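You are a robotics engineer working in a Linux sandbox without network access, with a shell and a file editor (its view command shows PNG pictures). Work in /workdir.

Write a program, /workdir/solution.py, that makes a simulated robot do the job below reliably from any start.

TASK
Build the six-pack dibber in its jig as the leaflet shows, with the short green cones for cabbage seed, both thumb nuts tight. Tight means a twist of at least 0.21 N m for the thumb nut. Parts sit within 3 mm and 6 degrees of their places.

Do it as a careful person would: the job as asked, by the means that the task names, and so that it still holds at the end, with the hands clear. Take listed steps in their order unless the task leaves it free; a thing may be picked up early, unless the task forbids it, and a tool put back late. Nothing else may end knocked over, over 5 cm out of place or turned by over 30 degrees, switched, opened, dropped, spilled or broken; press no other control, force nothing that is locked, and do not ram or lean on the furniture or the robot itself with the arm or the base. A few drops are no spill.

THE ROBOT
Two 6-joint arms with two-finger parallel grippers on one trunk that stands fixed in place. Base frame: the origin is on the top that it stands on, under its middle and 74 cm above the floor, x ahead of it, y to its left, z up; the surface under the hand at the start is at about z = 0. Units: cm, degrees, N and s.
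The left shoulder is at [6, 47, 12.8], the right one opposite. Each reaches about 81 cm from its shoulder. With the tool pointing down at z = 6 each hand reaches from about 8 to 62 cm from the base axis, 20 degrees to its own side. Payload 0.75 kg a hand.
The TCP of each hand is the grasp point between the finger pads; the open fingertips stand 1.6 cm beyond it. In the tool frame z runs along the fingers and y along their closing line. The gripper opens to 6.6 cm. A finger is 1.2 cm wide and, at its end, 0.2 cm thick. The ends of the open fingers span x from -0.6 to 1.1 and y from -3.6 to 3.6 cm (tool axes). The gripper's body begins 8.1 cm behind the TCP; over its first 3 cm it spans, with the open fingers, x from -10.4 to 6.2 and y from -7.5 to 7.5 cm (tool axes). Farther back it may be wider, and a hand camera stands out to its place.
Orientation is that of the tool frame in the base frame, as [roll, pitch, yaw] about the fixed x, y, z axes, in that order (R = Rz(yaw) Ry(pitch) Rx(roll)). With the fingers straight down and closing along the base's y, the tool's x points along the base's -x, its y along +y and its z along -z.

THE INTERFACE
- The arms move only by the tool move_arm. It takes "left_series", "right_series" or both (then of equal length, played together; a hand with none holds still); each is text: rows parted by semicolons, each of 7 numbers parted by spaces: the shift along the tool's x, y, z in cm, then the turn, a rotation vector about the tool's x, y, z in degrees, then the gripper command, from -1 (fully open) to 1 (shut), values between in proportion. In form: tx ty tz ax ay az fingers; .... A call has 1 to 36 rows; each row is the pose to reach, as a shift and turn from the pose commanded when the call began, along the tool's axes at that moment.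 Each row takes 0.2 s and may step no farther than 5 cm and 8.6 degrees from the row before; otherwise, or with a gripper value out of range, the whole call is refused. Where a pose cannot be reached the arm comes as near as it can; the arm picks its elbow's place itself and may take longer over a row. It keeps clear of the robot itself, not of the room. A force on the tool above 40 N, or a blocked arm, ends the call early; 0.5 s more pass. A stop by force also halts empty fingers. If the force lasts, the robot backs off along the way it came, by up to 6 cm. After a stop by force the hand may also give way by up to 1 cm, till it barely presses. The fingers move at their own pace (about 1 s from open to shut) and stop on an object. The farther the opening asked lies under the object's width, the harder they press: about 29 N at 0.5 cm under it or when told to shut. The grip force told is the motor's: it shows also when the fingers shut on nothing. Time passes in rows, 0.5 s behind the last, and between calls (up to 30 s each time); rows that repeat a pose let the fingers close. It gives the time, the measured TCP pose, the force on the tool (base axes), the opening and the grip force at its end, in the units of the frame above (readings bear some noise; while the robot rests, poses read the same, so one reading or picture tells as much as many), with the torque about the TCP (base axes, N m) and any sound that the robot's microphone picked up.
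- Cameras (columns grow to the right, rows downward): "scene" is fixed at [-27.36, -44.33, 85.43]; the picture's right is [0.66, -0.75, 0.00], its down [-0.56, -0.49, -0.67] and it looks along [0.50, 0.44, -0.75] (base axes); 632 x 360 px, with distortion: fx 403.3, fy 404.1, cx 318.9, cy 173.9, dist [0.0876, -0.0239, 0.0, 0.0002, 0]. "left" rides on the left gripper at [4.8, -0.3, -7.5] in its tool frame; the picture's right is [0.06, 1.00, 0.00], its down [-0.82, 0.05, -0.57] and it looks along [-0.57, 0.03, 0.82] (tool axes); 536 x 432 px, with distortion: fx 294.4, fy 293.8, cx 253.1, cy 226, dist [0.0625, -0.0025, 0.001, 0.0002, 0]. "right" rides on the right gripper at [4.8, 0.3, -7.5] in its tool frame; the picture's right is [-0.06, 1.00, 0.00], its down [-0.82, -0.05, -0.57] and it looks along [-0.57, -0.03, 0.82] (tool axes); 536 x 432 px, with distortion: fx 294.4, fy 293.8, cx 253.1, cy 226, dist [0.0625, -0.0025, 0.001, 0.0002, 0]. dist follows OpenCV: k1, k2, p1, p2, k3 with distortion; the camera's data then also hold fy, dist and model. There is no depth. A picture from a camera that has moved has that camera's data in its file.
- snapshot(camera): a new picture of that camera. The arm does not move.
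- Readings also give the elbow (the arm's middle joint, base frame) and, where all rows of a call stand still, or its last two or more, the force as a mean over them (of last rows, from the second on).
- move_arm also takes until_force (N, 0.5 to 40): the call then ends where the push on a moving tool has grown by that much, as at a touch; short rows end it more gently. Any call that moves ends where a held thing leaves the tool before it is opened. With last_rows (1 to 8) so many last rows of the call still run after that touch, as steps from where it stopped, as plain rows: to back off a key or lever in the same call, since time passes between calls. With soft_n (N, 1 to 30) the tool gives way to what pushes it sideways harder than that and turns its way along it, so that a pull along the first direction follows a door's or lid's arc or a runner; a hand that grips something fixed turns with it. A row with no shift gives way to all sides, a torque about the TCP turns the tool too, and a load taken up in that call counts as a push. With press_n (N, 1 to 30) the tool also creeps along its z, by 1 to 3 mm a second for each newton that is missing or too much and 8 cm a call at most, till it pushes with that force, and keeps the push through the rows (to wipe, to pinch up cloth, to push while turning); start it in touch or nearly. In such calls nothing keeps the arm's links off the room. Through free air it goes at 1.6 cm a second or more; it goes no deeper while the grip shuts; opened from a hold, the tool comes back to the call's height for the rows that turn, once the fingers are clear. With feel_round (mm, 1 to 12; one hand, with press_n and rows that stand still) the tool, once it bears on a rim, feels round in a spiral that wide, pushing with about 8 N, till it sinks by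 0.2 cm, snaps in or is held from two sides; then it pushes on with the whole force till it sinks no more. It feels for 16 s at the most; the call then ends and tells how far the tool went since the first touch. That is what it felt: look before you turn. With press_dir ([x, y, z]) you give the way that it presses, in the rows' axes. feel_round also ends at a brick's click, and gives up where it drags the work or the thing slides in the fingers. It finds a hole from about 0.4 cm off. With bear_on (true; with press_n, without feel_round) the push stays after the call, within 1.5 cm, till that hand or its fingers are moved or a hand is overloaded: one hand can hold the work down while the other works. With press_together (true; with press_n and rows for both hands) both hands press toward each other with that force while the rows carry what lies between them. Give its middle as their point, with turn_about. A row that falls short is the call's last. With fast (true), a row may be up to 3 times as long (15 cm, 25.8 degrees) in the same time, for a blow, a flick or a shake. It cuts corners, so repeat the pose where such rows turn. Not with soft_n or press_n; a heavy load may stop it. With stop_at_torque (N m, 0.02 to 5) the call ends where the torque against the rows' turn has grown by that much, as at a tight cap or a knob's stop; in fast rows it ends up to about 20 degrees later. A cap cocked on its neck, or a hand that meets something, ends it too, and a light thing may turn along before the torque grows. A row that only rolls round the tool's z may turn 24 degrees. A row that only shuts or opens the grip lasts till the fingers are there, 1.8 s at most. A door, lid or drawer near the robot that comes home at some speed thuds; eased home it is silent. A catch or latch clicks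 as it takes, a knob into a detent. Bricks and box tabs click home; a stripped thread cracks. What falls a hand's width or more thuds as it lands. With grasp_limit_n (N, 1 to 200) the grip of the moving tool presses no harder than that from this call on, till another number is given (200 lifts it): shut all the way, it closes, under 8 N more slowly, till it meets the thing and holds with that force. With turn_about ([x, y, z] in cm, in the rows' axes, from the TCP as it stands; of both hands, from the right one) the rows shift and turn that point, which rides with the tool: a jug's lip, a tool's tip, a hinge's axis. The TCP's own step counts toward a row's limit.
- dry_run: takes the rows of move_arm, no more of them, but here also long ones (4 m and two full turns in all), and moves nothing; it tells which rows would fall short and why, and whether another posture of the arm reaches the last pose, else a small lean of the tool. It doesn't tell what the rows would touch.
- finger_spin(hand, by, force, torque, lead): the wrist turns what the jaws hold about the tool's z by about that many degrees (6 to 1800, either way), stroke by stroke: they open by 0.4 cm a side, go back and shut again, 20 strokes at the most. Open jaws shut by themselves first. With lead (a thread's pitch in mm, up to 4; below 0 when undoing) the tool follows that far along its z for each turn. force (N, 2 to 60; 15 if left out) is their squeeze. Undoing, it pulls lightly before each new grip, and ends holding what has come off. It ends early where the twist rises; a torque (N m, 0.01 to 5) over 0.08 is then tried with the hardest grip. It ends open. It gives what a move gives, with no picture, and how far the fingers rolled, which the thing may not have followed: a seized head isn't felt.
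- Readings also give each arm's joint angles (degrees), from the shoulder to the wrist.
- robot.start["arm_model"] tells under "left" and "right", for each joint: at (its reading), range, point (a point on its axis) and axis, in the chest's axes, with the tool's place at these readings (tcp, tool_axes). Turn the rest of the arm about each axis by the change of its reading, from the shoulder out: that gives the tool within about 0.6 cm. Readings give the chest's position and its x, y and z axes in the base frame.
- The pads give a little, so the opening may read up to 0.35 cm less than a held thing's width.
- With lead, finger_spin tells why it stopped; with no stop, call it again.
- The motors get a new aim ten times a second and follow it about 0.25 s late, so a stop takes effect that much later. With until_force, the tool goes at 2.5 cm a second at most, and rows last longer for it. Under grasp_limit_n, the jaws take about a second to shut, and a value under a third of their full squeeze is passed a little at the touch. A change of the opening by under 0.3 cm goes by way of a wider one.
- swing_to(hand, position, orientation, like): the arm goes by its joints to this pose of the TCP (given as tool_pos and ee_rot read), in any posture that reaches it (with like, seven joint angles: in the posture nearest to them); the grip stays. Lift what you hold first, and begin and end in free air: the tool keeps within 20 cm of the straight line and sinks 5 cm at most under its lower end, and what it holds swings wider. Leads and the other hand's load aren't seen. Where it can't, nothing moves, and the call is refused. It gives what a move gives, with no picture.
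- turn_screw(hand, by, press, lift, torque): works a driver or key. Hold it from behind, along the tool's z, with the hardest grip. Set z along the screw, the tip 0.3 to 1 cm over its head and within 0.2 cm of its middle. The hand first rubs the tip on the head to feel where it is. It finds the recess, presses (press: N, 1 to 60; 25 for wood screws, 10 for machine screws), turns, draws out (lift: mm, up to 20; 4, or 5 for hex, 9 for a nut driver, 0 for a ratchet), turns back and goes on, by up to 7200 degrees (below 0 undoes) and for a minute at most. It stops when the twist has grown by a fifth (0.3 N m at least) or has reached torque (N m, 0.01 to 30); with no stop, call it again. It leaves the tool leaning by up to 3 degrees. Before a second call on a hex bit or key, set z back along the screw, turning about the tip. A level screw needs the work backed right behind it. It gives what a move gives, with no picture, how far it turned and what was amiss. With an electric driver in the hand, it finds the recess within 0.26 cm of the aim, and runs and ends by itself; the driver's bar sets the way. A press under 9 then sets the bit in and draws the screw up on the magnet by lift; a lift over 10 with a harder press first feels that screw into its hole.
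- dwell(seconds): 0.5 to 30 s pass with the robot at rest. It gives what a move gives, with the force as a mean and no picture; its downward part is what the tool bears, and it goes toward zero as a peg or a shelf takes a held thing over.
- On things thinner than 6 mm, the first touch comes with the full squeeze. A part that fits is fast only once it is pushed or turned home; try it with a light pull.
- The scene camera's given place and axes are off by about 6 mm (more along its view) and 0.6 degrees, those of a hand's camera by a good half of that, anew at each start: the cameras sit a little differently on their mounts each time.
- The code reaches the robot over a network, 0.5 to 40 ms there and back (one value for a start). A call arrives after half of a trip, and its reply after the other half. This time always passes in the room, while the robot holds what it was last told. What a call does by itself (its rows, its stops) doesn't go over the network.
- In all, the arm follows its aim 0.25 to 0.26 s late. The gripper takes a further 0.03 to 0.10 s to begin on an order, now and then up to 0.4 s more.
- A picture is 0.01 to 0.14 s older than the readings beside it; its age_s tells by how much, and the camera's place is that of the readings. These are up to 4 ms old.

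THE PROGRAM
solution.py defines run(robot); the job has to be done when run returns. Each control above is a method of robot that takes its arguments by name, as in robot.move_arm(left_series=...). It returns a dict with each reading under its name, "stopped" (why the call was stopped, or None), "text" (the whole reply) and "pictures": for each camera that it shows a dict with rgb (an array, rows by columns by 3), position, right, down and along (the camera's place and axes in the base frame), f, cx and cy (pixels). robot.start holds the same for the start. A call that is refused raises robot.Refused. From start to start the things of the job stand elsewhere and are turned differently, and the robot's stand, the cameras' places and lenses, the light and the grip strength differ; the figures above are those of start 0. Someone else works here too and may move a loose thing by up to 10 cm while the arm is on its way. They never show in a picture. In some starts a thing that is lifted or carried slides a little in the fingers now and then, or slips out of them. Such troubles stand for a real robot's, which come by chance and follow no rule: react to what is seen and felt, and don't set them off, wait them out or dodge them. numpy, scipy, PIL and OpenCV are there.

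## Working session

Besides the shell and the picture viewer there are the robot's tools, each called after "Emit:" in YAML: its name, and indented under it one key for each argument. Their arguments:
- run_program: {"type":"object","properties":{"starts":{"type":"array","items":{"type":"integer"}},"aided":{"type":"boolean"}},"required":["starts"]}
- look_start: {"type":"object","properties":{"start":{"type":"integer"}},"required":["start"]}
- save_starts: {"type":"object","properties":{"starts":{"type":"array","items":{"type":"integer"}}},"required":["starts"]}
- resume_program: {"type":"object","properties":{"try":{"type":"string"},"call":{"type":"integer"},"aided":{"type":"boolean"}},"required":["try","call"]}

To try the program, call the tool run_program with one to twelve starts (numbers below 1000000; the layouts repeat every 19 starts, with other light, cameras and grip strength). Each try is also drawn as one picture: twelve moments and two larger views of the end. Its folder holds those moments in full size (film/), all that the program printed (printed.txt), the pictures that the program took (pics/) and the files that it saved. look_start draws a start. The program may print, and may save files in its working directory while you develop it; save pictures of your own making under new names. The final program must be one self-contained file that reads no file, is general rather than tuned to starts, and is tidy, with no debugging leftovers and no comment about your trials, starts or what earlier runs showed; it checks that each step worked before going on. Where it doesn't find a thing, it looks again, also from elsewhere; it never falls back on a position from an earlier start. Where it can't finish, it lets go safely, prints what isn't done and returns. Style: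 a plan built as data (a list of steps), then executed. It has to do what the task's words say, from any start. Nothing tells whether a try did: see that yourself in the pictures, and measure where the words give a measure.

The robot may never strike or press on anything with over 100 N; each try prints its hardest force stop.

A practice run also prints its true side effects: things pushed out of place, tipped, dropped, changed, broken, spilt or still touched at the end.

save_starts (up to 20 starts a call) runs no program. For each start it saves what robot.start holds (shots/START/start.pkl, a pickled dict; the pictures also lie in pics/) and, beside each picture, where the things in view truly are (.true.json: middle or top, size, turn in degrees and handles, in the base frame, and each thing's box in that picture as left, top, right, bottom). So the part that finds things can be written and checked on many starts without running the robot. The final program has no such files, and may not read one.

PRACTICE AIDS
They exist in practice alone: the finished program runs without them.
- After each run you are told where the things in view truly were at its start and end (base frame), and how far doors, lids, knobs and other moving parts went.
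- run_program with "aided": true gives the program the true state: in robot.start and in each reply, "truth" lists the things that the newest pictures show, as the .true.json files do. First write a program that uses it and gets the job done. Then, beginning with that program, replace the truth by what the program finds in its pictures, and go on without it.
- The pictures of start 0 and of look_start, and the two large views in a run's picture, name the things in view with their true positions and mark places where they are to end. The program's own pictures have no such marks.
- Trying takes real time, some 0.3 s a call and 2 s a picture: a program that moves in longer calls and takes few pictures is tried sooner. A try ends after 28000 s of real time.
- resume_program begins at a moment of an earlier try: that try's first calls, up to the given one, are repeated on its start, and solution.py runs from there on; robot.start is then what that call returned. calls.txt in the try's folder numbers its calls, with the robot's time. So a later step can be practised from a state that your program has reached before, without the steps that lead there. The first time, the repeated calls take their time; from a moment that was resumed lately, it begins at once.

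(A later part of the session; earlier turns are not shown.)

```bash
cd /workdir && cat src/50_routes.py src/55_grasps.py src/70_job.py
```

```text
# ---------------------------------------------------------------- routes and viewpoints

TRAVEL_ROOM = 3.0


def room(chain, joints, spheres, solids):
    """The distance of each sphere of an arm from the bench, the solids and, for the hand, the upper arm."""
    centres, radii = chain.spheres(joints, spheres)
    out, upper_arm = centres - chain.shoulder, unit(centres[..., -1:, :] - chain.shoulder)
    own = length(out - np.clip(np.sum(out * upper_arm, -1), 0, UPPER_ARM)[..., None] * upper_arm) - 4
    own[..., len(spheres):] = np.inf
    return np.min([centres[..., 2], own] + [solid.distance(centres) for solid in solids], 0) - radii


def raised(joints, degrees):
    """The arm swung up at the shoulder, the hand kept about as it points."""
    return np.clip(joints + np.array([0, -1, 0, 0, 1, 0]) * degrees, np.minimum(JOINT_LOW, joints),
                   np.maximum(JOINT_HIGH, joints))


def climb(chain, joints, rise):
    """Waypoints straight up while the arm reaches, then up by the shoulder at about a degree for each cm."""
    steps = np.arange(1.0, rise + 0.5)
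    upright = chain.joints(shifted(chain.pose(joints), steps[:, None] * UP))
    count = int(np.cumprod(within_limits(upright) & (abs(upright - joints).max(-1) < 60)).sum())
    waypoints = list(upright[:count][::-3][::-1])
    return waypoints + ([raised(([joints] + waypoints)[-1], rise - count)] if count < len(steps) else [])


def route(chain, start, goal, spheres, solids):
    """Joint waypoints that keep their distance, which may only be less close to both ends."""
    rng, rises = np.random.default_rng(0), (0, 4, 8, 13, 19, 26)
    ups, downs = [climb(chain, start, rise) for rise in rises], [climb(chain, goal, rise)[::-1] for rise in rises]
    options = [ups[a] + downs[b] + [goal] for a, b in sorted(np.ndindex(len(rises), len(rises)), key=sum)]
    for a, b in rng.integers(0, 4, (60, 2)):
        detour = np.clip((start + goal) / 2 + rng.normal((0, -25, 20, 0, 0, 0), 20), JOINT_LOW, JOINT_HIGH)
        options.append(ups[a] + [detour] + downs[b] + [goal])
    best, best_spare = None, -np.inf
    for option in options:
        knots = [start] + option
        path = np.vstack([np.linspace(a, b, int(abs(b - a).max() / 2) + 2) for a, b in zip(knots, knots[1:])])
        free = room(chain, path, spheres, solids).min(-1)
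        gone = np.r_[0, np.cumsum(length(np.diff(chain.pose(path)[:, :3, 3], axis=0)))]
        spare = (free - np.minimum(TRAVEL_ROOM, np.minimum(free[0] + np.maximum(gone - 5, 0) / 3,
                                                           free[-1] + np.maximum(gone[-1] - gone - 5, 0) / 3))).min()
        if spare > -0.15:
            return option
        if spare > best_spare and free.min() > min(1.0, free[0], free[-1]) - 0.3:
            best, best_spare = option, spare
    if best is None:
        raise Setback("there is no clear way for the arm")
    return best


def viewpoints(arm, target, distances, solids, hiding, rng):
    """Joint angles from which the hand camera sees the target points."""
    tries = 4000
    towards = turn(2, rng.uniform(0, 360, tries)) @ turn(1, 180 - 42 * np.sqrt(rng.random(tries)))
    cameras = frame(target.mean(0) - rng.uniform(*distances, (tries, 1)) * towards[:, :, 2],
                    towards @ turn(2, rng.uniform(0, 360, tries)) @ turn(0, -18))
    joints = arm.chain.joints(cameras @ inverse(arm.mount))
    usable = within_limits(joints) & within_limits(joints + 6) & within_limits(joints - 6) & (abs(joints[:, 3]) < 65)
    joints, eyes = joints[usable], cameras[usable, :3, 3]
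    usable = room(arm.chain, joints, hand_spheres(FINGER_OPEN), solids).min(-1) > TRAVEL_ROOM + 1
    for solid in hiding:
        usable &= np.array([solid.hides(eye, target).mean() < 0.3 for eye in eyes], bool)
    return joints[usable]


def unlikeness(joints, other):
    return length((joints - other) * (1, 1, 1, 1, 1, 0.4))


def most_unlike(joints, count):
    """So many of the sets of joint angles, as unlike each other as can be."""
    chosen = []
    while len(chosen) < min(count, len(joints)):
        chosen.append(joints[np.min([unlikeness(joints, other) for other in chosen or [joints.mean(0)]], 0).argmax()])
    return sorted(chosen, key=lambda angles: angles[5])


# ---------------------------------------------------------------- choosing how to carry a part

LOOK_BACK, LIFT, PLAY, RELAY_COST = 7.0, 3.0, 1.0, 3.0
Goal = namedtuple("Goal", "pose hover drop seat")
Goal.__doc__ = "Where a part is to be, how high above it the way down begins and how high the part is let go."
Carry = namedtuple("Carry", "cost part arm grip take goal")
Carry.__doc__ = "The next move of a part: take is its present pose, turned about its axis to suit the grip."


def strain(arm, tools, spheres, solids):
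    """The cost of taking the tool through poses (first axis): infinite if out of reach or in collision."""
    joints = arm.chain.joints(tools)
    usable = (within_limits(joints) & (joints[..., 2] - arm.offsets[2] > 25)).all(0) & (np.ptp(joints, axis=0) < 45).all(-1)
    cost = np.full(usable.shape, np.inf)
    if usable.any():
        joints, spot = joints[:, usable], tools[0][usable][0, :3, 3]
        solids = [solid for solid in solids if solid.distance(spot) < 16 + 4 * solid.half[2]]
        need = np.r_[0.07 + 0.045 * (FINGERTIP - spheres[:, 2]), [2.0] * 8]
        spare = (room(arm.chain, joints, spheres, solids) / need).min((0, 2))
        excess = np.stack([(48 - joints[..., 2]) / 12, (joints[..., 2] - 150) / 12, (abs(joints[..., 3]) - 50) / 30,
                           (joints[..., 4] - 110) / 12, (35 - joints[..., 4]) / 12, (abs(joints[..., 5]) - 60) / 130])
        crowding = 2 * np.maximum(3.5 / np.maximum(spare, 1) - 1, 0)
        cost[usable] = np.where(spare > 1, crowding + (np.maximum(excess, 0).max(1) ** 2).sum(0), np.inf)
    return cost


def grip_costs(arms, kind, pose, rises, backs, solids):
    """For each arm, turn of the part and grip: the cost of being there, so much higher and so much farther back."""
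    tools = (pose @ kind.turns)[:, None] @ np.array([grip.tool for grip in kind.grips])
    tools = np.array([shifted(tools, rise * UP) for rise in rises] + [tools @ frame(-back * UP) for back in backs])
    widths, costs = np.array([grip.width for grip in kind.grips]), np.zeros((len(arms), *tools.shape[1:3]))
    for cost, arm in zip(costs, arms):
        for width in set(widths):
            cost[:, widths == width] = strain(arm, tools[:, :, widths == width], hand_spheres(width + PLAY), solids)
    return costs


def way_down(goal):
    return np.linspace(goal.drop, goal.hover, int((goal.hover - goal.drop) / 2.5) + 2)


def plan_carry(arms, parts, goals, solids, rests, dislike):
    """Shares out the goals among the parts and returns the best move to make now, if need be to one of the rests.

    solids(part) lists all that is in the way of that part; rests() lists free places on the bench;
    dislike is an added cost for each arm, turn of the part and grip.
    """
    kind = parts[0].kind
    own = np.array([grip.cost for grip in kind.grips])
    unfit = np.array([0 if grip.seats else np.inf for grip in kind.grips])

    def taking(pose, part):
        return grip_costs(arms, kind, pose, (0, LIFT), (LOOK_BACK / 3, LOOK_BACK), solids(part)) + own + dislike

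    def putting(goal):
        costs = grip_costs(arms, kind, goal.pose, way_down(goal), (), solids(parts[0] if len(parts) == 1 else None))
        return costs.min(1) + (0 if goal.seat is None else unfit)

    def table(takes, puts):
        return np.array([[(take.min(1) + put).min() for put in puts] for take in takes])

    takes, puts = [taking(part.pose, part) for part in parts], [putting(goal) for goal in goals]
    totals, stops = table(takes, puts)[:, None], list(goals)
    if totals[:, 0][linear_sum_assignment(np.minimum(totals[:, 0], 99))].max() > 2 * RELAY_COST:
        stops += rests()
        puts += [putting(rest) for rest in stops[len(goals):]]
        onward = table([taking(rest.pose, parts[0]) for rest in stops[len(goals):]], puts) + RELAY_COST
        if onward.size:
            direct, between = onward[:, :len(goals)], onward[:, len(goals):]
            remaining = np.minimum(direct, (between[:, :, None] + direct).min(1))
            totals = np.concatenate([totals, table(takes, puts[len(goals):])[:, :, None] + remaining], 1)
    p, g = min(zip(*linear_sum_assignment(np.minimum(totals.min(1), 99))), key=lambda pair: totals[pair[0], :, pair[1]].min())
    via = totals[p, :, g].argmin()
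    stop = len(goals) + via - 1 if via else g
    costs = takes[p] + puts[stop][:, None]
    a, t, h = np.unravel_index(costs.argmin(), costs.shape)
    return Carry(totals[p, via, g], parts[p], arms[a], kind.grips[h], parts[p].pose @ kind.turns[t], stops[stop])


def free_rests(kind, solids):
    """Places on the bench with room about them, where both hands can best reach."""
    spots = np.array([(x, y, 1) for x in range(8, 53, 2) for y in range(-30, 31, 2)], float)
    span = np.hypot(spots[:, 0] - 6, abs(spots[:, 1]) + 47)
    rests = []
    for rest in kind.rests:
        points = spots[:, None] + apply(rest, kind.spheres()[:, :3])
        free = np.min([solid.distance(points).min(1) for solid in solids], 0) - kind.spheres()[0, 3]
        merit = np.where(free > 1.5, np.minimum(free, 7) - 0.6 * np.maximum(span - 51, 0), -np.inf)
        for _ in range(2 if len(kind.rests) > 2 else 4):
            if np.isfinite(merit.max()):
                spot = spots[merit.argmax()]
                rests.append(Goal(shifted(rest, spot - UP), LIFT, 0.1, None))
                merit[length(spots - spot) < 12] = -np.inf
    return rests


# ---------------------------------------------------------------- the bench

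PARKED = np.array([0.0, -22, 92, 0, 110, 0])
SURVEY = np.array([[7, 4, 82, -16, 106, -56], [85, -38, 118, -29, 111, -73], [29, 11, 52, -14, 102, -140],
                   [91, -21, 95, -20, 72, -149], [104, -14, 83, 5, 112, 76], [39, -11, 90, 24, 69, 142],
                   [34, 14, 50, 38, 98, 121], [22, 18, 46, 36, 107, 111]], float)
SEEN = 0.55
PITCH, NUT_HOME = 0.125, 13.9


def seats(jig, kind):
    """Where the parts of a kind go."""
    if kind is CONE:
        return [Goal(jig @ frame((*hole, PLATE_TOP - 3)), 3.8, 0.4, i) for i, hole in enumerate(HOLES)]
    z, drop = {KEEPER: (6.7, 0.2), SPACER: (7.9, 0.2), HANDLE: (11.9, 0.2), NUT: (STUD_TOP - 0.15, -0.3)}[kind]
    return [Goal(jig @ frame((*spot, z)), STUD_TOP + 0.6 - z, drop, i)
            for i, spot in enumerate(STUDS if kind.is_round else [(0, 0)])]


class Bench:
    """What is known of the bench, and the ways to learn more and to move the arms over it."""

    def __init__(self, robot):
        self.arms = [Arm(robot, "left"), Arm(robot, "right")]
        self.jig = self.leaflet = self.block = None
        self.views, self.plate_traces, self.parts = [], [], []
        self.rng, self.setbacks = np.random.default_rng(0), 0

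    def hiding(self):
        """The known things that are not parts."""
        solids = list(ROBOT_SOLIDS)
        solids += jig_solids(self.jig) if self.jig is not None else []
        solids += leaflet_solids(self.leaflet) if self.leaflet is not None else []
        return solids + ([Solid(self.block, 9.5, 5, BLOCK_TOP)] if self.block is not None else [])

    def in_sight(self, but=None):
        return self.hiding() + [solid for part in self.parts if part is not but
                                for solid in part.solids(but is not None and part.kind is but.kind)]

    def obstacles(self, but=None):
        solids = self.in_sight(but) + KEPT_FREE + (UNSEEN_SOLIDS[1:] if self.leaflet is None else [])
        return solids + ([Solid(self.block, 8.2, 3.6, BLOCK_TOP + 1)] if self.block is not None else UNSEEN_SOLIDS[:1])

    def loose(self, kind):
        return [part for part in self.parts if part.kind is kind and part.seat is None]

    def seated(self, kind):
        return [part for part in self.parts if part.kind is kind and part.seat is not None]

    def missing(self, kind):
        return kind.count - sum(part.kind is kind for part in self.parts)

    def free_seats(self, kind):
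        return [goal for goal in seats(self.jig, kind) if goal.seat not in [part.seat for part in self.seated(kind)]]

    def travel(self, arm, goal, opening=None, part=None, held=None):
        """Takes an arm to joint angles, with the other arm out of the way; held is the part's pose in the hand."""
        for other in self.arms:
            if other is not arm and abs(other.joints - PARKED).max() > 12:
                self.drive(other, PARKED)
        self.drive(arm, goal, opening, part, held)

    def drive(self, arm, goal, opening=None, part=None, held=None):
        spheres = hand_spheres(arm.opening)
        if opening is not None:
            spheres = np.r_[spheres, hand_spheres(opening)]
        if part is not None:
            load = part.kind.spheres()
            spheres = np.r_[spheres, np.c_[apply(held, load[:, :3]), load[:, 3]]]
        waypoints = route(arm.chain, arm.joints, goal, spheres, self.obstacles(part))
        arm.reset_aim()
        arm.asked_opening = arm.asked_opening if opening is None else opening
        stopped = arm.follow(waypoints)
        if stopped:
            raise Setback(stopped)

    def look_from(self, arm, places):
        views = []
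        for joints in places:
            self.travel(arm, joints, FINGER_OPEN)
            views.append(arm.look())
        return views

    def viewpoints(self, arm, target, distances, hiding=()):
        return viewpoints(arm, target, distances, self.obstacles(), hiding, self.rng)

    def survey(self):
        """Views of the whole bench; from the second time on, from somewhat other places."""
        views, varied = [], bool(self.views)
        for arm in self.arms:
            places = np.clip(SURVEY + varied * self.rng.normal(0, (8, 2, 2, 8, 4, 25), SURVEY.shape), JOINT_LOW, JOINT_HIGH)
            free = room(arm.chain, places, hand_spheres(FINGER_OPEN), self.obstacles()).min(-1) > TRAVEL_ROOM
            views += self.look_from(arm, np.where(free[:, None], places, SURVEY))
        return views

    def look_about(self, spot):
        arm = self.arms[int(spot[1] < 0)]
        return self.look_from(arm, most_unlike(self.viewpoints(arm, ring(5, spot[2], spot, 8), (24, 34), self.hiding()), 5))

    def follow_plate(self, views):
        """The plate has some play in the jig. Tells whether the views show where it is now."""
        solids = stud_solids(self.jig) + [solid for part in self.parts for solid in part.solids()]
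        pose, share, traces = fit(views, PLATE_CONTOURS, self.jig, (0.15, 0.15, 0, 0, 0, 0.7), solids)
        LOG_TEXT("plate %.2f %d %s" % (share, sum(trace.sought.sum() for trace in traces), to_row(inverse(self.jig) @ pose)))
        SHOTS.append(("plate", views[0], -1, pose, share, self.jig, TAP and TAP.n))
        if share < 0.7 or sum(trace.sought.sum() for trace in traces) < 80:
            return False
        for part in self.parts:
            if part.seat is not None:
                part.pose = pose @ inverse(self.jig) @ part.pose
        self.jig = pose
        return True

    def sight_plate(self, arm, like):
        """Looks steeply down on the plate, with the arm in a posture like the given one."""
        middle = apply(self.jig, (0, 0, PLATE_TOP))
        places = self.viewpoints(arm, middle[None], (21, 27))
        slants = angle_between((arm.chain.pose(places) @ arm.mount)[:, :3, 3] - middle, UP)
        for joints in places[np.argsort(unlikeness(places, like) + 2 * slants)[:40:15]]:
            if self.follow_plate(self.look_from(arm, [joints])):
                return

    def review(self, views):
        """Brings all that is loose up to date with new views."""
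        if self.block is None or len(showing(views, apply(self.block, (0, 0, BLOCK_TOP + 0.1)), self.hiding())) > 1:
            known, self.block = self.block, None
            found = find_block(views, self.hiding(), self.jig)
            self.block = known if found is None else found
        for part in [part for part in self.parts if part.seat is None]:
            near = showing(views, part.middle, self.in_sight(part))
            if len(near) > 1 and part.kind.locate(near, part.pose, 0.02, self.in_sight(part))[1] < SEEN - 0.1:
                self.parts.remove(part)
        chart = Chart((-15, -58), (72, 58))
        for kind in KINDS:
            if self.missing(kind):
                solids = self.hiding() + [solid for part in self.parts if part.seat is not None for solid in part.solids()]
                self.parts += seek(views, kind, chart, solids, self.parts)[:self.missing(kind)]
        LOG_PARTS(self, views)

    def search(self, part, spot):
        """Looks for a part that is not where it should be: in the free seats, about a spot, then everywhere."""
        self.parts.remove(part)
        part.seat, views = None, self.look_about(spot)
        for goal in self.free_seats(part.kind):
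            near = showing(views, apply(goal.pose, (0, 0, part.kind.height + 1)), self.hiding())
            if near and self.check_seat(part, goal, near):
                self.parts.append(part)
                break
        self.review(views)
        if any(self.missing(kind) for kind in KINDS):
            self.review(self.survey() + views)

    def check_seat(self, part, goal, views):
        """Takes the part as seated if the views show it so. A nut may be anywhere along its thread."""
        kind, travel = part.kind, goal.pose[2, 3] - NUT_HOME if part.kind is NUT else 0
        pose, share = max((kind.fit(views, shifted(goal.pose, -depth * UP), (0.1, 0.1, 0.15, 0.7, 0.7, 0.7), self.in_sight(part))
                           for depth in np.arange(0, travel + 0.1, 0.375)), key=lambda result: result[1])
        seat = shifted(goal.pose, -np.clip(goal.pose[2, 3] - pose[2, 3], 0, travel) * UP)
        LOG("placed", views[0], kind, pose, share, goal.pose)
        if share < SEEN or length(kind.middle(pose) - kind.middle(seat)) > 0.5 or lean(pose) > 6:
            return False
        part.pose, part.seat = seat, goal.seat
        return True
```

```bash
cd /workdir && cat src/80_fit.py src/90_plan.py; cat dev.py x8.py r.py build.sh off.py
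```

```text
# ---------------------------------------------------------------- handling the parts

class Hand:
    """An arm at work on one part."""

    def __init__(self, bench, part, arm, grip):
        self.bench, self.part, self.kind, self.arm, self.grip = bench, part, part.kind, arm, grip
        self.held, self.taken, self.share = inverse(grip.tool), None, None
        self.opening = min(grip.width + PLAY, FINGER_OPEN)

    def holds(self):
        return self.arm.asked_opening == 0 and abs(self.arm.opening - self.grip.width) < 0.45

    def tool_for(self, pose, rise=0.0):
        return shifted(pose, rise * UP) @ inverse(self.held)

    def approach(self):
        """Brings the open fingers around the part, seeing it from ever closer by."""
        arm, part = self.arm, self.part
        self.bench.travel(arm, arm.chain.joints(self.tool_for(part.pose) @ frame(-LOOK_BACK * UP)), self.opening)
        for back, tolerance in ((LOOK_BACK / 3, 0.2), (0, 0.08)):
            view = arm.look()
            doubt = (0.4, 0.4, 0, 0, 0, 2) if lean(part.pose) < 0.1 else (0.1, 0.2, 0.1, 2, 2, 2)
            pose, share = self.kind.fit([view], part.pose, doubt, self.bench.in_sight(part), (12, 7, 4, 2))
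            LOG("before", view, self.kind, pose, share, part.pose)
            if share < SEEN - 0.1 * (not back):
                raise Setback(f"the {self.kind.name} is not where it was")
            part.pose, goal = pose, self.tool_for(pose) @ frame(-back * UP)
            if arm.line(goal):
                raise Setback("the hand met something")
            arm.settle(goal, tolerance)

    def close(self):
        self.arm.set_fingers(0)
        self.taken = self.arm.pose
        if not self.holds():
            raise Setback(f"the {self.kind.name} is not in the grip")

    def pick(self):
        self.approach()
        self.close()
        error = apply(inverse(self.arm.pose), self.part.middle) - self.kind.middle(self.held)
        self.held = shifted(self.held, error * (1, 0, 1))
        self.measure()
        if self.arm.line(shifted(self.arm.pose, LIFT * UP)):
            raise Setback(f"the {self.kind.name} did not come along")
        self.measure()

    def measure(self):
        """Sees how the part sits in the fingers. Depth and tilt are taken from the picture only once it has slid."""
        if not self.holds():
            raise Setback(f"the {self.kind.name} has left the grip")
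        view, solids = self.arm.look(), self.bench.in_sight(self.part)
        tool = view.camera @ inverse(self.arm.mount)
        guess = tool @ self.held
        from_above = abs(unit(view.camera[:3, 3] - self.kind.middle(guess)) @ guess[:3, 2]) > 0.6 or not self.kind.is_round
        pose, share = self.kind.fit([view], guess, (0.2 * from_above, 0.1, 0.2 * (not from_above), 0, 0, 0.5), solids, (12, 7, 4, 2))
        moved = length(pose[:3, 3] - guess[:3, 3])
        LOG("held", view, self.kind, pose, share, guess)
        if share < SEEN or self.share is not None and (moved > 0.12 or share < self.share - 0.2):
            if self.kind is NUT:
                raise Setback("the thumb nut has slid in the fingers")
            middle = frame((0, 0, self.kind.height / 2))
            pose, share = max((self.kind.fit([view], shifted(guess, -fall * UP) @ middle @ frame(rot=turn(1, tilt)) @ inverse(middle),
                                             (0.3, 0.1, 0.3, 1, 5, 1), solids, (16, 10, 6, 3, 2))
                               for fall in (0, 0.5) for tilt in (0, -10, 10)), key=lambda result: result[1])
            LOG("slid", view, self.kind, pose, share, guess)
            if share < SEEN:
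                raise Setback(f"the {self.kind.name} sits badly in the fingers")
        self.part.pose, self.held, self.share = pose, inverse(tool) @ pose, share

    def best_turn(self, goal):
        solids = self.bench.obstacles(self.part)
        tools = np.array([self.tool_for(goal.pose @ self.kind.turns, rise) for rise in way_down(goal)])
        costs = strain(self.arm, tools, hand_spheres(self.opening), solids)
        if not np.isfinite(costs.min()):
            raise Setback(f"the {self.kind.name} sits badly in the fingers")
        if self.kind is NUT and goal.seat is not None:
            costs -= arcs(np.isfinite(costs))
        return self.kind.turns[costs.argmin()], arcs(np.isfinite(costs))[costs.argmin()]

    def put(self, goal):
        """Sets the part down; a seat is sought by tries that spiral outward."""
        arm = self.arm
        turned, arc = self.best_turn(goal)
        above = arm.chain.joints(self.tool_for(goal.pose @ turned, goal.hover))
        self.bench.travel(arm, raised(above, 3), part=self.part, held=self.held)
        arm.follow([above], APPROACH_STEP)
        for attempt in range(16):
            self.measure()
            pose = shifted(goal.pose @ turned, 0.11 * np.sqrt(attempt) * turn(2, 137.5 * attempt)[:, 0])
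            arm.settle(self.tool_for(pose, goal.hover), 0.05 if goal.seat is not None else 0.3, self.held[:3, 3])
            if self.lower(pose, goal):
                break
            arm.line(self.tool_for(pose, goal.hover))
        else:
            raise Setback(f"the {self.kind.name} does not go into its place")
        if self.kind is NUT and goal.seat is not None:
            self.roll(shifted(pose, goal.drop * UP), 0, arc)
        self.withdraw(goal.hover - goal.drop)
        self.part.pose = goal.pose
        if goal.seat is not None and not self.bench.check_seat(self.part, goal, [arm.look()]):
            raise Setback(f"the {self.kind.name} is not in its place")

    def lower(self, pose, goal):
        """Lowers the part by stages, and tells whether it has found its way in."""
        for depth, allowed in ((1.6, 0.55), (3.6, 1.2)):
            rise = goal.hover - depth
            if goal.seat is None or rise < goal.drop + 0.2:
                break
            stopped = self.arm.line(self.tool_for(pose, rise), FITTING_STEP, touching=True)
            if self.kind is not CONE:
                self.measure()
            lag = (apply(self.arm.pose @ self.held, self.kind.skin) - apply(pose, self.kind.skin))[:, 2].max() - rise
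            LOG_TEXT("down %.1f lag %.2f" % (rise, lag))
            if stopped or lag > allowed:
                return False
        self.arm.line(self.tool_for(pose, goal.drop), FITTING_STEP, touching=True)
        LOG_TEXT("down lag %s" % ((self.arm.pose @ self.held - pose)[:3, 3]))
        return True

    def roll(self, pose, start, end, **options):
        """Turns the hand along a nut's thread, between two angles from the nut's pose."""
        angles = np.linspace(start, end, int(abs(end - start) / 10) + 2)[1:]
        tools = self.tool_for(pose @ frame(-PITCH / 360 * angles[:, None] * UP, turn(2, -angles)))
        return self.arm.follow(self.arm.chain.joints(tools), touching=True, **options)

    def withdraw(self, rise):
        """Opens the fingers and takes them up and away."""
        arm = self.arm
        arm.set_fingers(max(self.opening, arm.opening))
        arm.follow(climb(arm.chain, arm.joints, max(rise, 2) + 3), APPROACH_STEP)

    def put_back(self):
        """Returns a part that is still held to where it was taken."""
        arm = self.arm
        if length(arm.pose[:3, 3] - self.taken[:3, 3]) > 1:
            if length(self.part.middle - self.bench.jig[:3, 3]) < 20:
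                arm.follow(climb(arm.chain, arm.joints, max(STUD_TOP + 1 - self.part.pose[2, 3], 1)), APPROACH_STEP)
            self.bench.travel(arm, arm.chain.joints(shifted(self.taken, LIFT * UP)), part=self.part, held=self.held)
            arm.line(shifted(self.taken, 0.1 * UP), FITTING_STEP, touching=True)
        self.part.pose = arm.pose @ self.held

    def carry(self, goal):
        """Moves the part to the goal. After a setback it is put back and looked for."""
        if goal.seat is not None and self.kind is not CONE:
            self.bench.sight_plate(self.arm, self.arm.chain.joints(self.tool_for(goal.pose @ self.best_turn(goal)[0], goal.hover)))
            goal = seats(self.bench.jig, self.kind)[goal.seat]
        try:
            self.pick()
            self.put(goal)
        except (Setback, self.arm.robot.Refused) as setback:
            LOG_TEXT(setback)
            if self.holds():
                self.put_back()
            spot = self.kind.middle(self.arm.pose @ self.held) if self.arm.asked_opening == 0 else self.part.middle
            self.withdraw(3)
            self.bench.search(self.part, np.minimum(spot, (np.inf, np.inf, PLATE_TOP)))
            raise


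def arcs(free):
    """For each of the turns of a round part: by how many degrees the hand can roll on from there, clockwise."""
    return np.array([max(np.cumprod(np.roll(free[::-1], k + 1)).sum() - 1, 0) for k in range(len(free))]) * 360 / len(free)


# ---------------------------------------------------------------- the thumb nuts

SNUG, TIGHT, AMPLY_TIGHT, TWIST_PER_DEGREE = 0.15, 0.28, 0.34, 0.006


class Spinner(Hand):
    """A hand that turns a nut on its stud, stroke by stroke. The twists that it reads include about 0.06 N m of friction."""

    def __init__(self, bench, nut, enough_arc):
        poses = frame(nut.pose[:3, 3]) @ NUT.turns
        options = [(arm, grip, arcs(np.isfinite(strain(
            arm, np.array([shifted(poses @ grip.tool, rise * UP) for rise in (-0.5, 1.5)]),
            hand_spheres(grip.width + 1.3), bench.obstacles(nut))))) for arm in bench.arms for grip in NUT.grips if grip.seats]
        arm, grip, arc = max(options, key=lambda option: min(option[2].max(), enough_arc + option[2].max() / 100)
                             - 2 * abs(option[1].tilt))
        if not arc.max():
            raise Setback("no hand can turn the thumb nut")
        super().__init__(bench, nut, arm, grip)
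        self.opening, self.arc, self.turned, nut.pose = grip.width + 1.3, arc.max(), 0, poses[arc.argmax()]

    def roll_back(self, tolerance):
        """Opens and returns to where a stroke begins."""
        arm, nut = self.arm, self.part
        arm.set_fingers(self.opening)
        arm.reset_aim()
        nut.pose = shifted(nut.pose, -min(PITCH * self.turned / 360, nut.pose[2, 3] - NUT_HOME) * UP)
        if self.roll(nut.pose, self.turned, 0):
            raise Setback("the hand met something")
        arm.settle(self.tool_for(nut.pose), tolerance)
        self.turned = 0

    def advance(self, degrees, **options):
        """Turns on by so many degrees, as far as the stroke allows. Returns why it was stopped, or None."""
        start, self.turned = self.turned, min(self.turned + degrees, self.arc)
        stopped = self.roll(self.part.pose, start, self.turned, **options)
        if stopped:
            self.turned = max((heading(self.part.pose[:3, 0]) - heading((self.arm.pose @ self.held)[:3, 0]) + 10) % 360 - 10, 1)
        if not self.holds():
            raise Setback("the thumb nut has left the grip")
        return stopped

    def spin(self):
        """Whole strokes, while the nut is far from the handle and turns freely."""
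        while self.part.pose[2, 3] > NUT_HOME + 0.3:
            self.close()
            stopped = self.advance(self.arc, stop_at_torque=0.14)
            LOG_TEXT("spin %d z %.2f %s" % (self.turned, self.part.pose[2, 3], self.arm.pose[:3, 3]))
            self.roll_back(0.13)
            if stopped:
                return

    def stroke(self, wanted):
        """One stroke, by steps that shorten as the twist nears the wanted one. Returns the highest twist."""
        idle = self.arm.mean_twist()
        self.close()
        step, end, most = 6, self.arc, 0
        while self.turned < end and most < wanted:
            if self.advance(step, **({"stop_at_torque": 0.1} if step > 30 else {})):
                break
            twist = self.arm.mean_twist() - idle
            LOG_TEXT("turn %d %.2f w %.2f z %.2f" % (self.turned, twist, self.arm.opening, self.part.pose[2, 3]))
            step, most = 120, max(most, twist)
            if most > SNUG - 0.02:
                step, end = np.clip(0.5 * (wanted - most) / TWIST_PER_DEGREE, 4, 20), min(end, self.turned + 50)
        return most

    def turn_to(self, wanted):
        """Turns till the twist is read; three strokes that come near it before the fingers slip also do."""
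        self.spin()
        near = 0
        for _ in range(int(3000 / self.arc) + 10):
            most = self.stroke(wanted)
            near += most > max(wanted - 0.06, TIGHT)
            if most >= wanted or near == 3:
                return
            self.roll_back(0.08)
        raise Setback("the thumb nut does not get tight")


# ---------------------------------------------------------------- the steps

def find_jig(bench):
    if not bench.views:
        for arm in bench.arms:
            arm.reset_aim()
            arm.line(shifted(arm.pose, (-5, 0, 7)), TRAVEL_STEP)
    views = bench.survey()
    bench.views += views
    for arm in bench.arms:
        arm.bench_colour = np.median(np.concatenate([view.rgb[view.clear > 0][::20] for view in views if view.arm is arm]), 0)
    for view in views:
        found = find_plate(view, bench.jig)
        if found:
            bench.jig = on_bench(*found[0][:2, 3], heading(found[0][:3, 0]))
            bench.plate_traces.append(found[1])
    if len(bench.plate_traces) < 2:
        raise Setback("the dibber plate is not to be seen")
    bench.jig = calibrate(bench.arms, bench.plate_traces, bench.jig)[0]
    bench.leaflet = find_leaflet(bench.views, bench.hiding())
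    bench.block = find_block(bench.views, bench.hiding(), bench.jig)


def calibrate_hands(bench):
    for arm in bench.arms[::-1]:
        for joints in most_unlike(bench.viewpoints(arm, apply(bench.jig, corners(4, 2, PLATE_TOP)), (18, 30)), 7):
            view, = bench.look_from(arm, [joints])
            bench.views.append(view)
            _, share, (trace,) = fit([view], PLATE_CONTOURS, bench.jig, np.repeat((0.7, 2), 3),
                                     stud_solids(bench.jig), (12, 7, 4, 2, 2))
            found = (bench.jig, trace) if share > 0.6 and trace.sought.sum() > 150 else find_plate(view, bench.jig)
            if found:
                bench.plate_traces.append(found[1])
                bench.jig = calibrate(bench.arms, bench.plate_traces, bench.jig)[0]
    bench.jig, miss = calibrate(bench.arms, bench.plate_traces, bench.jig)
    LOG_TEXT("calibrated %d %.2f" % (len(bench.plate_traces), miss))
    if miss > 0.6 or min(sum(trace.view.arm is arm for trace in bench.plate_traces) for arm in bench.arms) < 6:
        raise Setback("the hands have not seen the plate well enough")


def find_parts(bench):
    bench.leaflet = None
    bench.leaflet = find_leaflet(bench.views, bench.hiding())
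    bench.review(bench.views)
    if bench.leaflet is None or bench.block is None or any(bench.missing(kind) for kind in KINDS):
        bench.views += bench.survey()
        bench.review(bench.views)


def fit_all(bench, kind):
    for _ in range(3 * kind.count + 1):
        if not bench.free_seats(kind):
            return
        if not bench.loose(kind):
            bench.review(bench.survey())
        if not bench.loose(kind):
            raise Setback(f"a {kind.name} is not to be seen")
        dislike = bench.setbacks * bench.rng.random((2, len(kind.turns), len(kind.grips)))
        carry = plan_carry(bench.arms, bench.loose(kind), bench.free_seats(kind), bench.obstacles,
                           lambda: free_rests(kind, bench.obstacles()), dislike)
        LOG_CARRY(bench, carry)
        if np.isinf(carry.cost):
            bench.search(carry.part, carry.part.middle)
            raise Setback(f"no hand can bring a {kind.name} to its place")
        carry.part.pose = carry.take
        Hand(bench, carry.part, carry.arm, carry.grip).carry(carry.goal)
        bench.setbacks = 0
    raise Setback(f"a {kind.name} does not get nearer to its place")


def turn_nut(bench, seat, twist):
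    fit_all(bench, NUT)
    nut, = [part for part in bench.seated(NUT) if part.seat == seat]
    hand = Spinner(bench, nut, 360 if twist == SNUG else 60)
    LOG_CARRY(bench, Carry(hand.arc, nut, hand.arm, hand.grip, nut.pose, seats(bench.jig, NUT)[seat]))
    try:
        hand.approach()
        hand.turn_to(twist + (0.003 * abs(hand.grip.tilt)))
    except Setback as setback:
        LOG_TEXT(setback)
        hand.withdraw(0)
        bench.search(nut, nut.middle)
        raise
    hand.withdraw(0)


def park(bench):
    for arm in bench.arms:
        bench.drive(arm, PARKED)


Step = namedtuple("Step", "words action arguments tries")
PLAN = [
    Step("find the jig with the dibber plate", find_jig, (), 3),
    Step("calibrate the hands on the plate", calibrate_hands, (), 3),
    Step("find the parts", find_parts, (), 2),
    Step("set the six short green cones in the plate", fit_all, (CONE,), 14),
    Step("lay the keeper plate on the cones", fit_all, (KEEPER,), 8),
    Step("slide the two spacers onto the studs", fit_all, (SPACER,), 10),
    Step("lay the handle on the spacers", fit_all, (HANDLE,), 8),
    Step("start the two thumb nuts", fit_all, (NUT,), 12),
    Step("run the first thumb nut down", turn_nut, (0, SNUG), 4),
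    Step("run the second thumb nut down", turn_nut, (1, SNUG), 4),
    Step("tighten the second thumb nut", turn_nut, (1, AMPLY_TIGHT), 3),
    Step("tighten the first thumb nut", turn_nut, (0, AMPLY_TIGHT), 3),
    Step("try the second thumb nut again", turn_nut, (1, AMPLY_TIGHT), 3),
    Step("take the hands clear", park, (), 2),
]


def carry_out(robot, bench, step):
    for bench.setbacks in range(step.tries):
        try:
            step.action(bench, *step.arguments)
            return True
        except (Setback, robot.Refused) as setback:
            print(f"Setback in '{step.words}': {setback}")
    return False


def run(robot):
    bench = Bench(robot)
    for index, step in enumerate(PLAN):
        if not carry_out(robot, bench, step):
            carry_out(robot, bench, PLAN[-1])
            print("Not done: " + "; ".join(step.words for step in PLAN[index:-1] or PLAN[-1:]))
            return
    print("The dibber is built and both thumb nuts are tight.")


# ================= development harness (not part of the final program)
import pickle, time, traceback
DEBUG = False
np.set_printoptions(precision=2, suppress=True, linewidth=170)


class Tap:
    def __init__(self, robot):
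        self.robot, self.start, self.Refused, self.n, self.log, self.truth = robot, robot.start, robot.Refused, 0, [], robot.start.get("truth")

    def __getattr__(self, name):
        def call(**k):
            try: o = getattr(self.robot, name)(**k)
            except self.Refused as e:
                print("  [%d] REFUSED" % self.n, name, e, str(k)[:300]); raise
            self.n += 1
            self.truth = o.get("truth") or self.truth
            self.log.append((name, k, {a: b for a, b in o.items() if a != "pictures"}))
            if o.get("stopped") or "sound" in str(o.get("text", "")).lower():
                print("  [%d] %s: %s" % (self.n, name, o.get("stopped")), [l for l in str(o["text"]).split("\n") if "sound" in l.lower()])
            return o
        return call


class P(pickle.Pickler):
    def persistent_id(self, o):
        if isinstance(o, Tap): return "robot"
        if LIGHT and isinstance(o, View): return "view"
        if isinstance(o, Kind): return "kind%d" % KINDS.index(o)
        for i, s in enumerate(UNSEEN_SOLIDS):
            if o is s: return "unseen%d" % i

LIGHT = False
def dump(obj, name, light=False):
    global LIGHT; LIGHT = light
    import io, sys, types
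    m = sys.modules.setdefault("lib", types.ModuleType("lib"))
    for k, v in globals().items():
        if isinstance(v, type) and v.__module__ in (__name__, "lib", "builtins", "__main__") and k not in ("P", "Tap"):
            try: v.__module__ = "lib"; setattr(m, k, v)
            except Exception: pass
    with open(name, "wb") as f: P(f).dump(obj)

def undump(name, robot=None):
    class U(pickle.Unpickler):
        def persistent_load(self, p): return None if p == "view" else robot if p == "robot" else (KINDS if p[0] == "k" else UNSEEN_SOLIDS)[int(p[-1])]
        def find_class(self, mod, k): return globals()[k] if mod == "lib" else super().find_class(mod, k)
    return U(open(name, "rb")).load()

SHOTS = []; TAP = None; STEP = 0
def LOG(tag, view, kind, pose, share, guess):
    m = frame((0, 0, kind.height / 2))
    SHOTS.append((tag, view, KINDS.index(kind), pose, share, guess, TAP and TAP.n)); print("  ", tag, round(share, 2), to_row(inverse(guess @ m) @ pose @ m))
def LOG_TEXT(t): print("  [%d]" % TAP.n, t)
def LOG_PARTS(b, views):
    print("  [%d] parts" % (TAP.n if TAP else 0), "leaflet", b.leaflet is not None, "block", b.block is not None and b.block[:2, 3], [(p.kind.name[:6], *p.middle.round(1).tolist(), int(lean(p.pose))) for p in b.parts if p.seat is None])
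    SHOTS.append(("review", list(views), [(KINDS.index(p.kind), p.pose, p.seat) for p in b.parts], TAP and TAP.n))
def LOG_CARRY(b, c):
    dump((b, STEP), "b%d.pkl" % TAP.n, True)
    print("[%d]" % TAP.n, c.part.kind.name, c.part.middle, int(lean(c.part.pose)), c.arm.name, "tilt", c.grip.tilt, "cost", round(c.cost, 1), "seat", c.goal.seat, "" if c.goal.seat is not None else c.goal.pose[:3, 3])
def run(robot):
    global TAP, STEP
    TAP = tap = Tap(robot); first = 0; b = None
    try:
        if RESUME:
            got = undump("/workdir/runs/%s/b%d.pkl" % RESUME[:2], tap); tap.n = RESUME[1]
            b, first = got if isinstance(got, tuple) else (got, RESUME[2])
            if not hasattr(b, "rng"): b.rng, b.setbacks = np.random.default_rng(0), 0
            if "left_tool_pos" in robot.start:
                for a in b.arms: a.take(robot.start)
        else:
            b = Bench(tap)
        for STEP in range(first, min(len(PLAN), LAST + 1)):
            if not carry_out(tap, b, PLAN[STEP]):
                print("GAVE UP", PLAN[STEP].words); break
            dump((b, STEP + 1), "b%d.pkl" % tap.n, True)
        else: print("DONE")
    except Exception: traceback.print_exc()
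    print("calls", tap.n, "cpu", round(time.process_time())); dump((b, SHOTS), "job.pkl"); pickle.dump(tap.log, open("log.pkl", "wb"))
RESUME=None; LAST=99
#!/bin/bash
# build.sh [dev file]: concatenates src/*.py (+ dev file) into solution.py; lib.py is the same without the dev file
cd /workdir; cat src/*.py > lib.py; cat lib.py $@ > solution.py
# offline helpers: from off import *
import sys, json, glob, os
src=''.join(open(f).read() for f in sorted(glob.glob('/workdir/src/*.py')))+open('/workdir/dev.py').read()
exec(compile(src,'lib.py','exec'))
from tools_m import montage
def load(run,name='job.pkl'): return undump(glob.glob(f'/workdir/runs/{run}*')[0]+'/'+name if not os.path.isdir(f'/workdir/runs/{run}') else f'/workdir/runs/{run}/{name}')
def logof(run): return pickle.load(open(f'/workdir/runs/{run}/log.pkl','rb'))
def truth(k):
    T={}
    for f in glob.glob(f'/workdir/shots/{k%19}/pics/*.true.json'):
        d=json.load(open(f)); d=d if isinstance(d,list) else d.get('things',d)
        for t in d: T[(t['name'],tuple(t['centre']))]=t
    return list(T.values())
def colour_chart(views,chart,z,solids=()):
    pts=np.dstack([chart.grid,np.full(chart.grid.shape[:2],z)]); tot=0; W=0
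    for v in views:
        cam=v.camera; sh=v.shows(pts.reshape(-1,3),cam,solids).reshape(pts.shape[:2]); d=length(pts-cam[:3,3]); w=sh*((cam[2,3]-z)/d)**3*np.minimum(35/d,1.3)**2
        tot=tot+w[...,None]*v.colours(v.pixels(pts,cam))/v.arm.bench_colour*[140,130,115]; W=W+w
    return (tot/np.maximum(W,.02)[...,None]).clip(0,255).astype(np.uint8)[::-1,::-1,::-1].copy()
def grey(a): return cv2.cvtColor((np.clip(a,0,1)*255).astype(np.uint8)[::-1,::-1].copy(),cv2.COLOR_GRAY2BGR)
def draw(view,contours=(),pose=None,trace=None,scale=1,crop=None,gam=.8):
    im=cv2.resize((255*(view.rgb[...,::-1]/255.)**gam).astype(np.uint8),None,fx=scale,fy=scale,interpolation=cv2.INTER_CUBIC); cam=view.camera; U=[]
    for _,c,loc,_ in (view.outlines(contours,inverse(pose)@cam) if contours else []):
        if len(loc):
            u=(view.pixels(apply(pose,loc),cam)+.5)*scale-.5; U.append(u)
            for p in u: cv2.circle(im,tuple((p*16).round().astype(int)),8,(0,0,255),-1,cv2.LINE_AA,4)
    if crop:
        c=(np.concatenate(U).mean(0) if U else np.array(im.shape[1::-1])/2).astype(int); im=cv2.copyMakeBorder(im,crop,crop,crop,crop,0); c=c.clip(0,np.array(im.shape[1::-1])-2*crop)
        im=im[c[1]:c[1]+2*crop,c[0]:c[0]+2*crop]
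    return im

def old(run):
    j=load(run)
    for a in j.arms:
        if not hasattr(a,'nominal'): a.chain=a.nominal=Chain(a.side)
    j.jig,m=calibrate(j.arms,j.plate_traces,j.jig); j.block=None; j.block=find_block(j.views,j.hiding(),j.jig)
    return j

_undump=undump
def undump(name,robot=None):
    o=_undump(name,robot); b=o[0] if isinstance(o,tuple) else o
    for a in getattr(b,'arms',[]):
        for c in (a.chain,a.nominal):
            if not hasattr(c,'base'): c.base=frame(c.shoulder)
    return o
Solid.alike=False
```

```bash
cd /workdir && cat t30.py t36.py; grep -n "\[5[3-7][0-9]\]" runs/023_start23/printed.txt | head -60; sed -n 540,575p runs/023_start23/calls.txt | cut -c1-250
```

```text
from off import *
L=logof(sys.argv[1]); a,b=int(sys.argv[2]),int(sys.argv[3]); hand=None
last=None
for i,(name,k,o) in enumerate(L[a:b],a+1):
    if name!='move_arm': continue
    hand='left' if 'left_series' in k else 'right'
    rows=k[hand+'_series'].split(';'); r=np.array(rows[-1].split(),float)
    R=Rotation.from_euler('xyz',o[hand+'_ee_rot'],degrees=True).as_matrix(); p=np.array(o[hand+'_tool_pos'])
    nuts=[t for t in o.get('truth',[]) if t['name']=='thumb nut' and length(np.array(t['centre'][:2])-p[:2])<4]
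    if len(rows)==1: 
        print(' %.2f'%(-R[:,2]@o[hand+'_wrist_torque']),end=''); continue
    print('\n%d %s roll %4.0f g%.1f w%.2f F%s T%s'%(i,hand[0],r[5],r[6],o[hand+'_width'],np.round(o[hand+'_wrist_force']).astype(int),np.round(o[hand+'_wrist_torque'],2)),[(t['centre'],t['yaw'],t.get('tilt')) for t in nuts],'tw %.2f'%(-R[:,2]@o[hand+'_wrist_torque']),end='')
from off import *
L=logof(sys.argv[1]); name=sys.argv[2]; b,S=load(sys.argv[1])
for i in range(int(sys.argv[3]),int(sys.argv[4])):
    n,k,o=L[i-1]
    if n!='move_arm': continue
    h='left' if 'left_series' in k else 'right'; r=np.array(k[h+'_series'].split(';')[-1].split(),float); T=o.get('truth') or []
    a=b.arms[h=='right']; a.take(o)
    f=lambda nm:[(t['centre'],t['yaw'],t.get('tilt')) for t in T if nm in t['name'] and length(np.array(t['centre'][:2])-a.pose[:2,3])<12]
    print(i,h[0],len(k[h+'_series'].split(';')),'%.2f'%length(r[:3]),a.pose[:3,3],np.round(o[h+'_wrist_force']).astype(int),o[h+'_width'],f(name),f('dibber plate'))
156:  [541] turn 6 0.05 w 3.00 z 13.90
157:  [545] turn 126 0.06 w 3.00 z 13.90
158:  [549] turn 246 0.08 w 3.00 z 13.90
159:  [550] move_arm: stopped in row 16 (right hand): the torque grew by the amount asked; the commanded pose is now the measured one []
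160:  [567] the thumb nut is not in the grip
540 979.6 s move_arm
541 980.3 s move_arm
542 985.0 s move_arm
543 985.7 s move_arm
544 986.4 s move_arm
545 987.2 s move_arm
546 993.1 s move_arm
547 993.8 s move_arm
548 994.5 s move_arm
549 995.2 s move_arm
550 1002.1 s move_arm
551 1003.2 s move_arm
552 1003.9 s swing_to
553 1009.8 s move_arm
554 1015.5 s move_arm
555 1016.7 s move_arm
556 1017.8 s move_arm
557 1018.9 s move_arm
558 1020.0 s move_arm
559 1021.1 s move_arm
560 1022.2 s move_arm
561 1023.4 s move_arm
562 1024.5 s move_arm
563 1025.6 s move_arm
564 1026.3 s move_arm
565 1027.0 s move_arm
566 1027.7 s move_arm
567 1029.2 s move_arm
568 1031.2 s move_arm
569 1033.3 s move_arm
570 1036.4 s move_arm
571 1036.4 s snapshot
572 1038.9 s move_arm
573 1038.9 s snapshot
574 1044.9 s move_arm
575 1050.6 s move_arm
```

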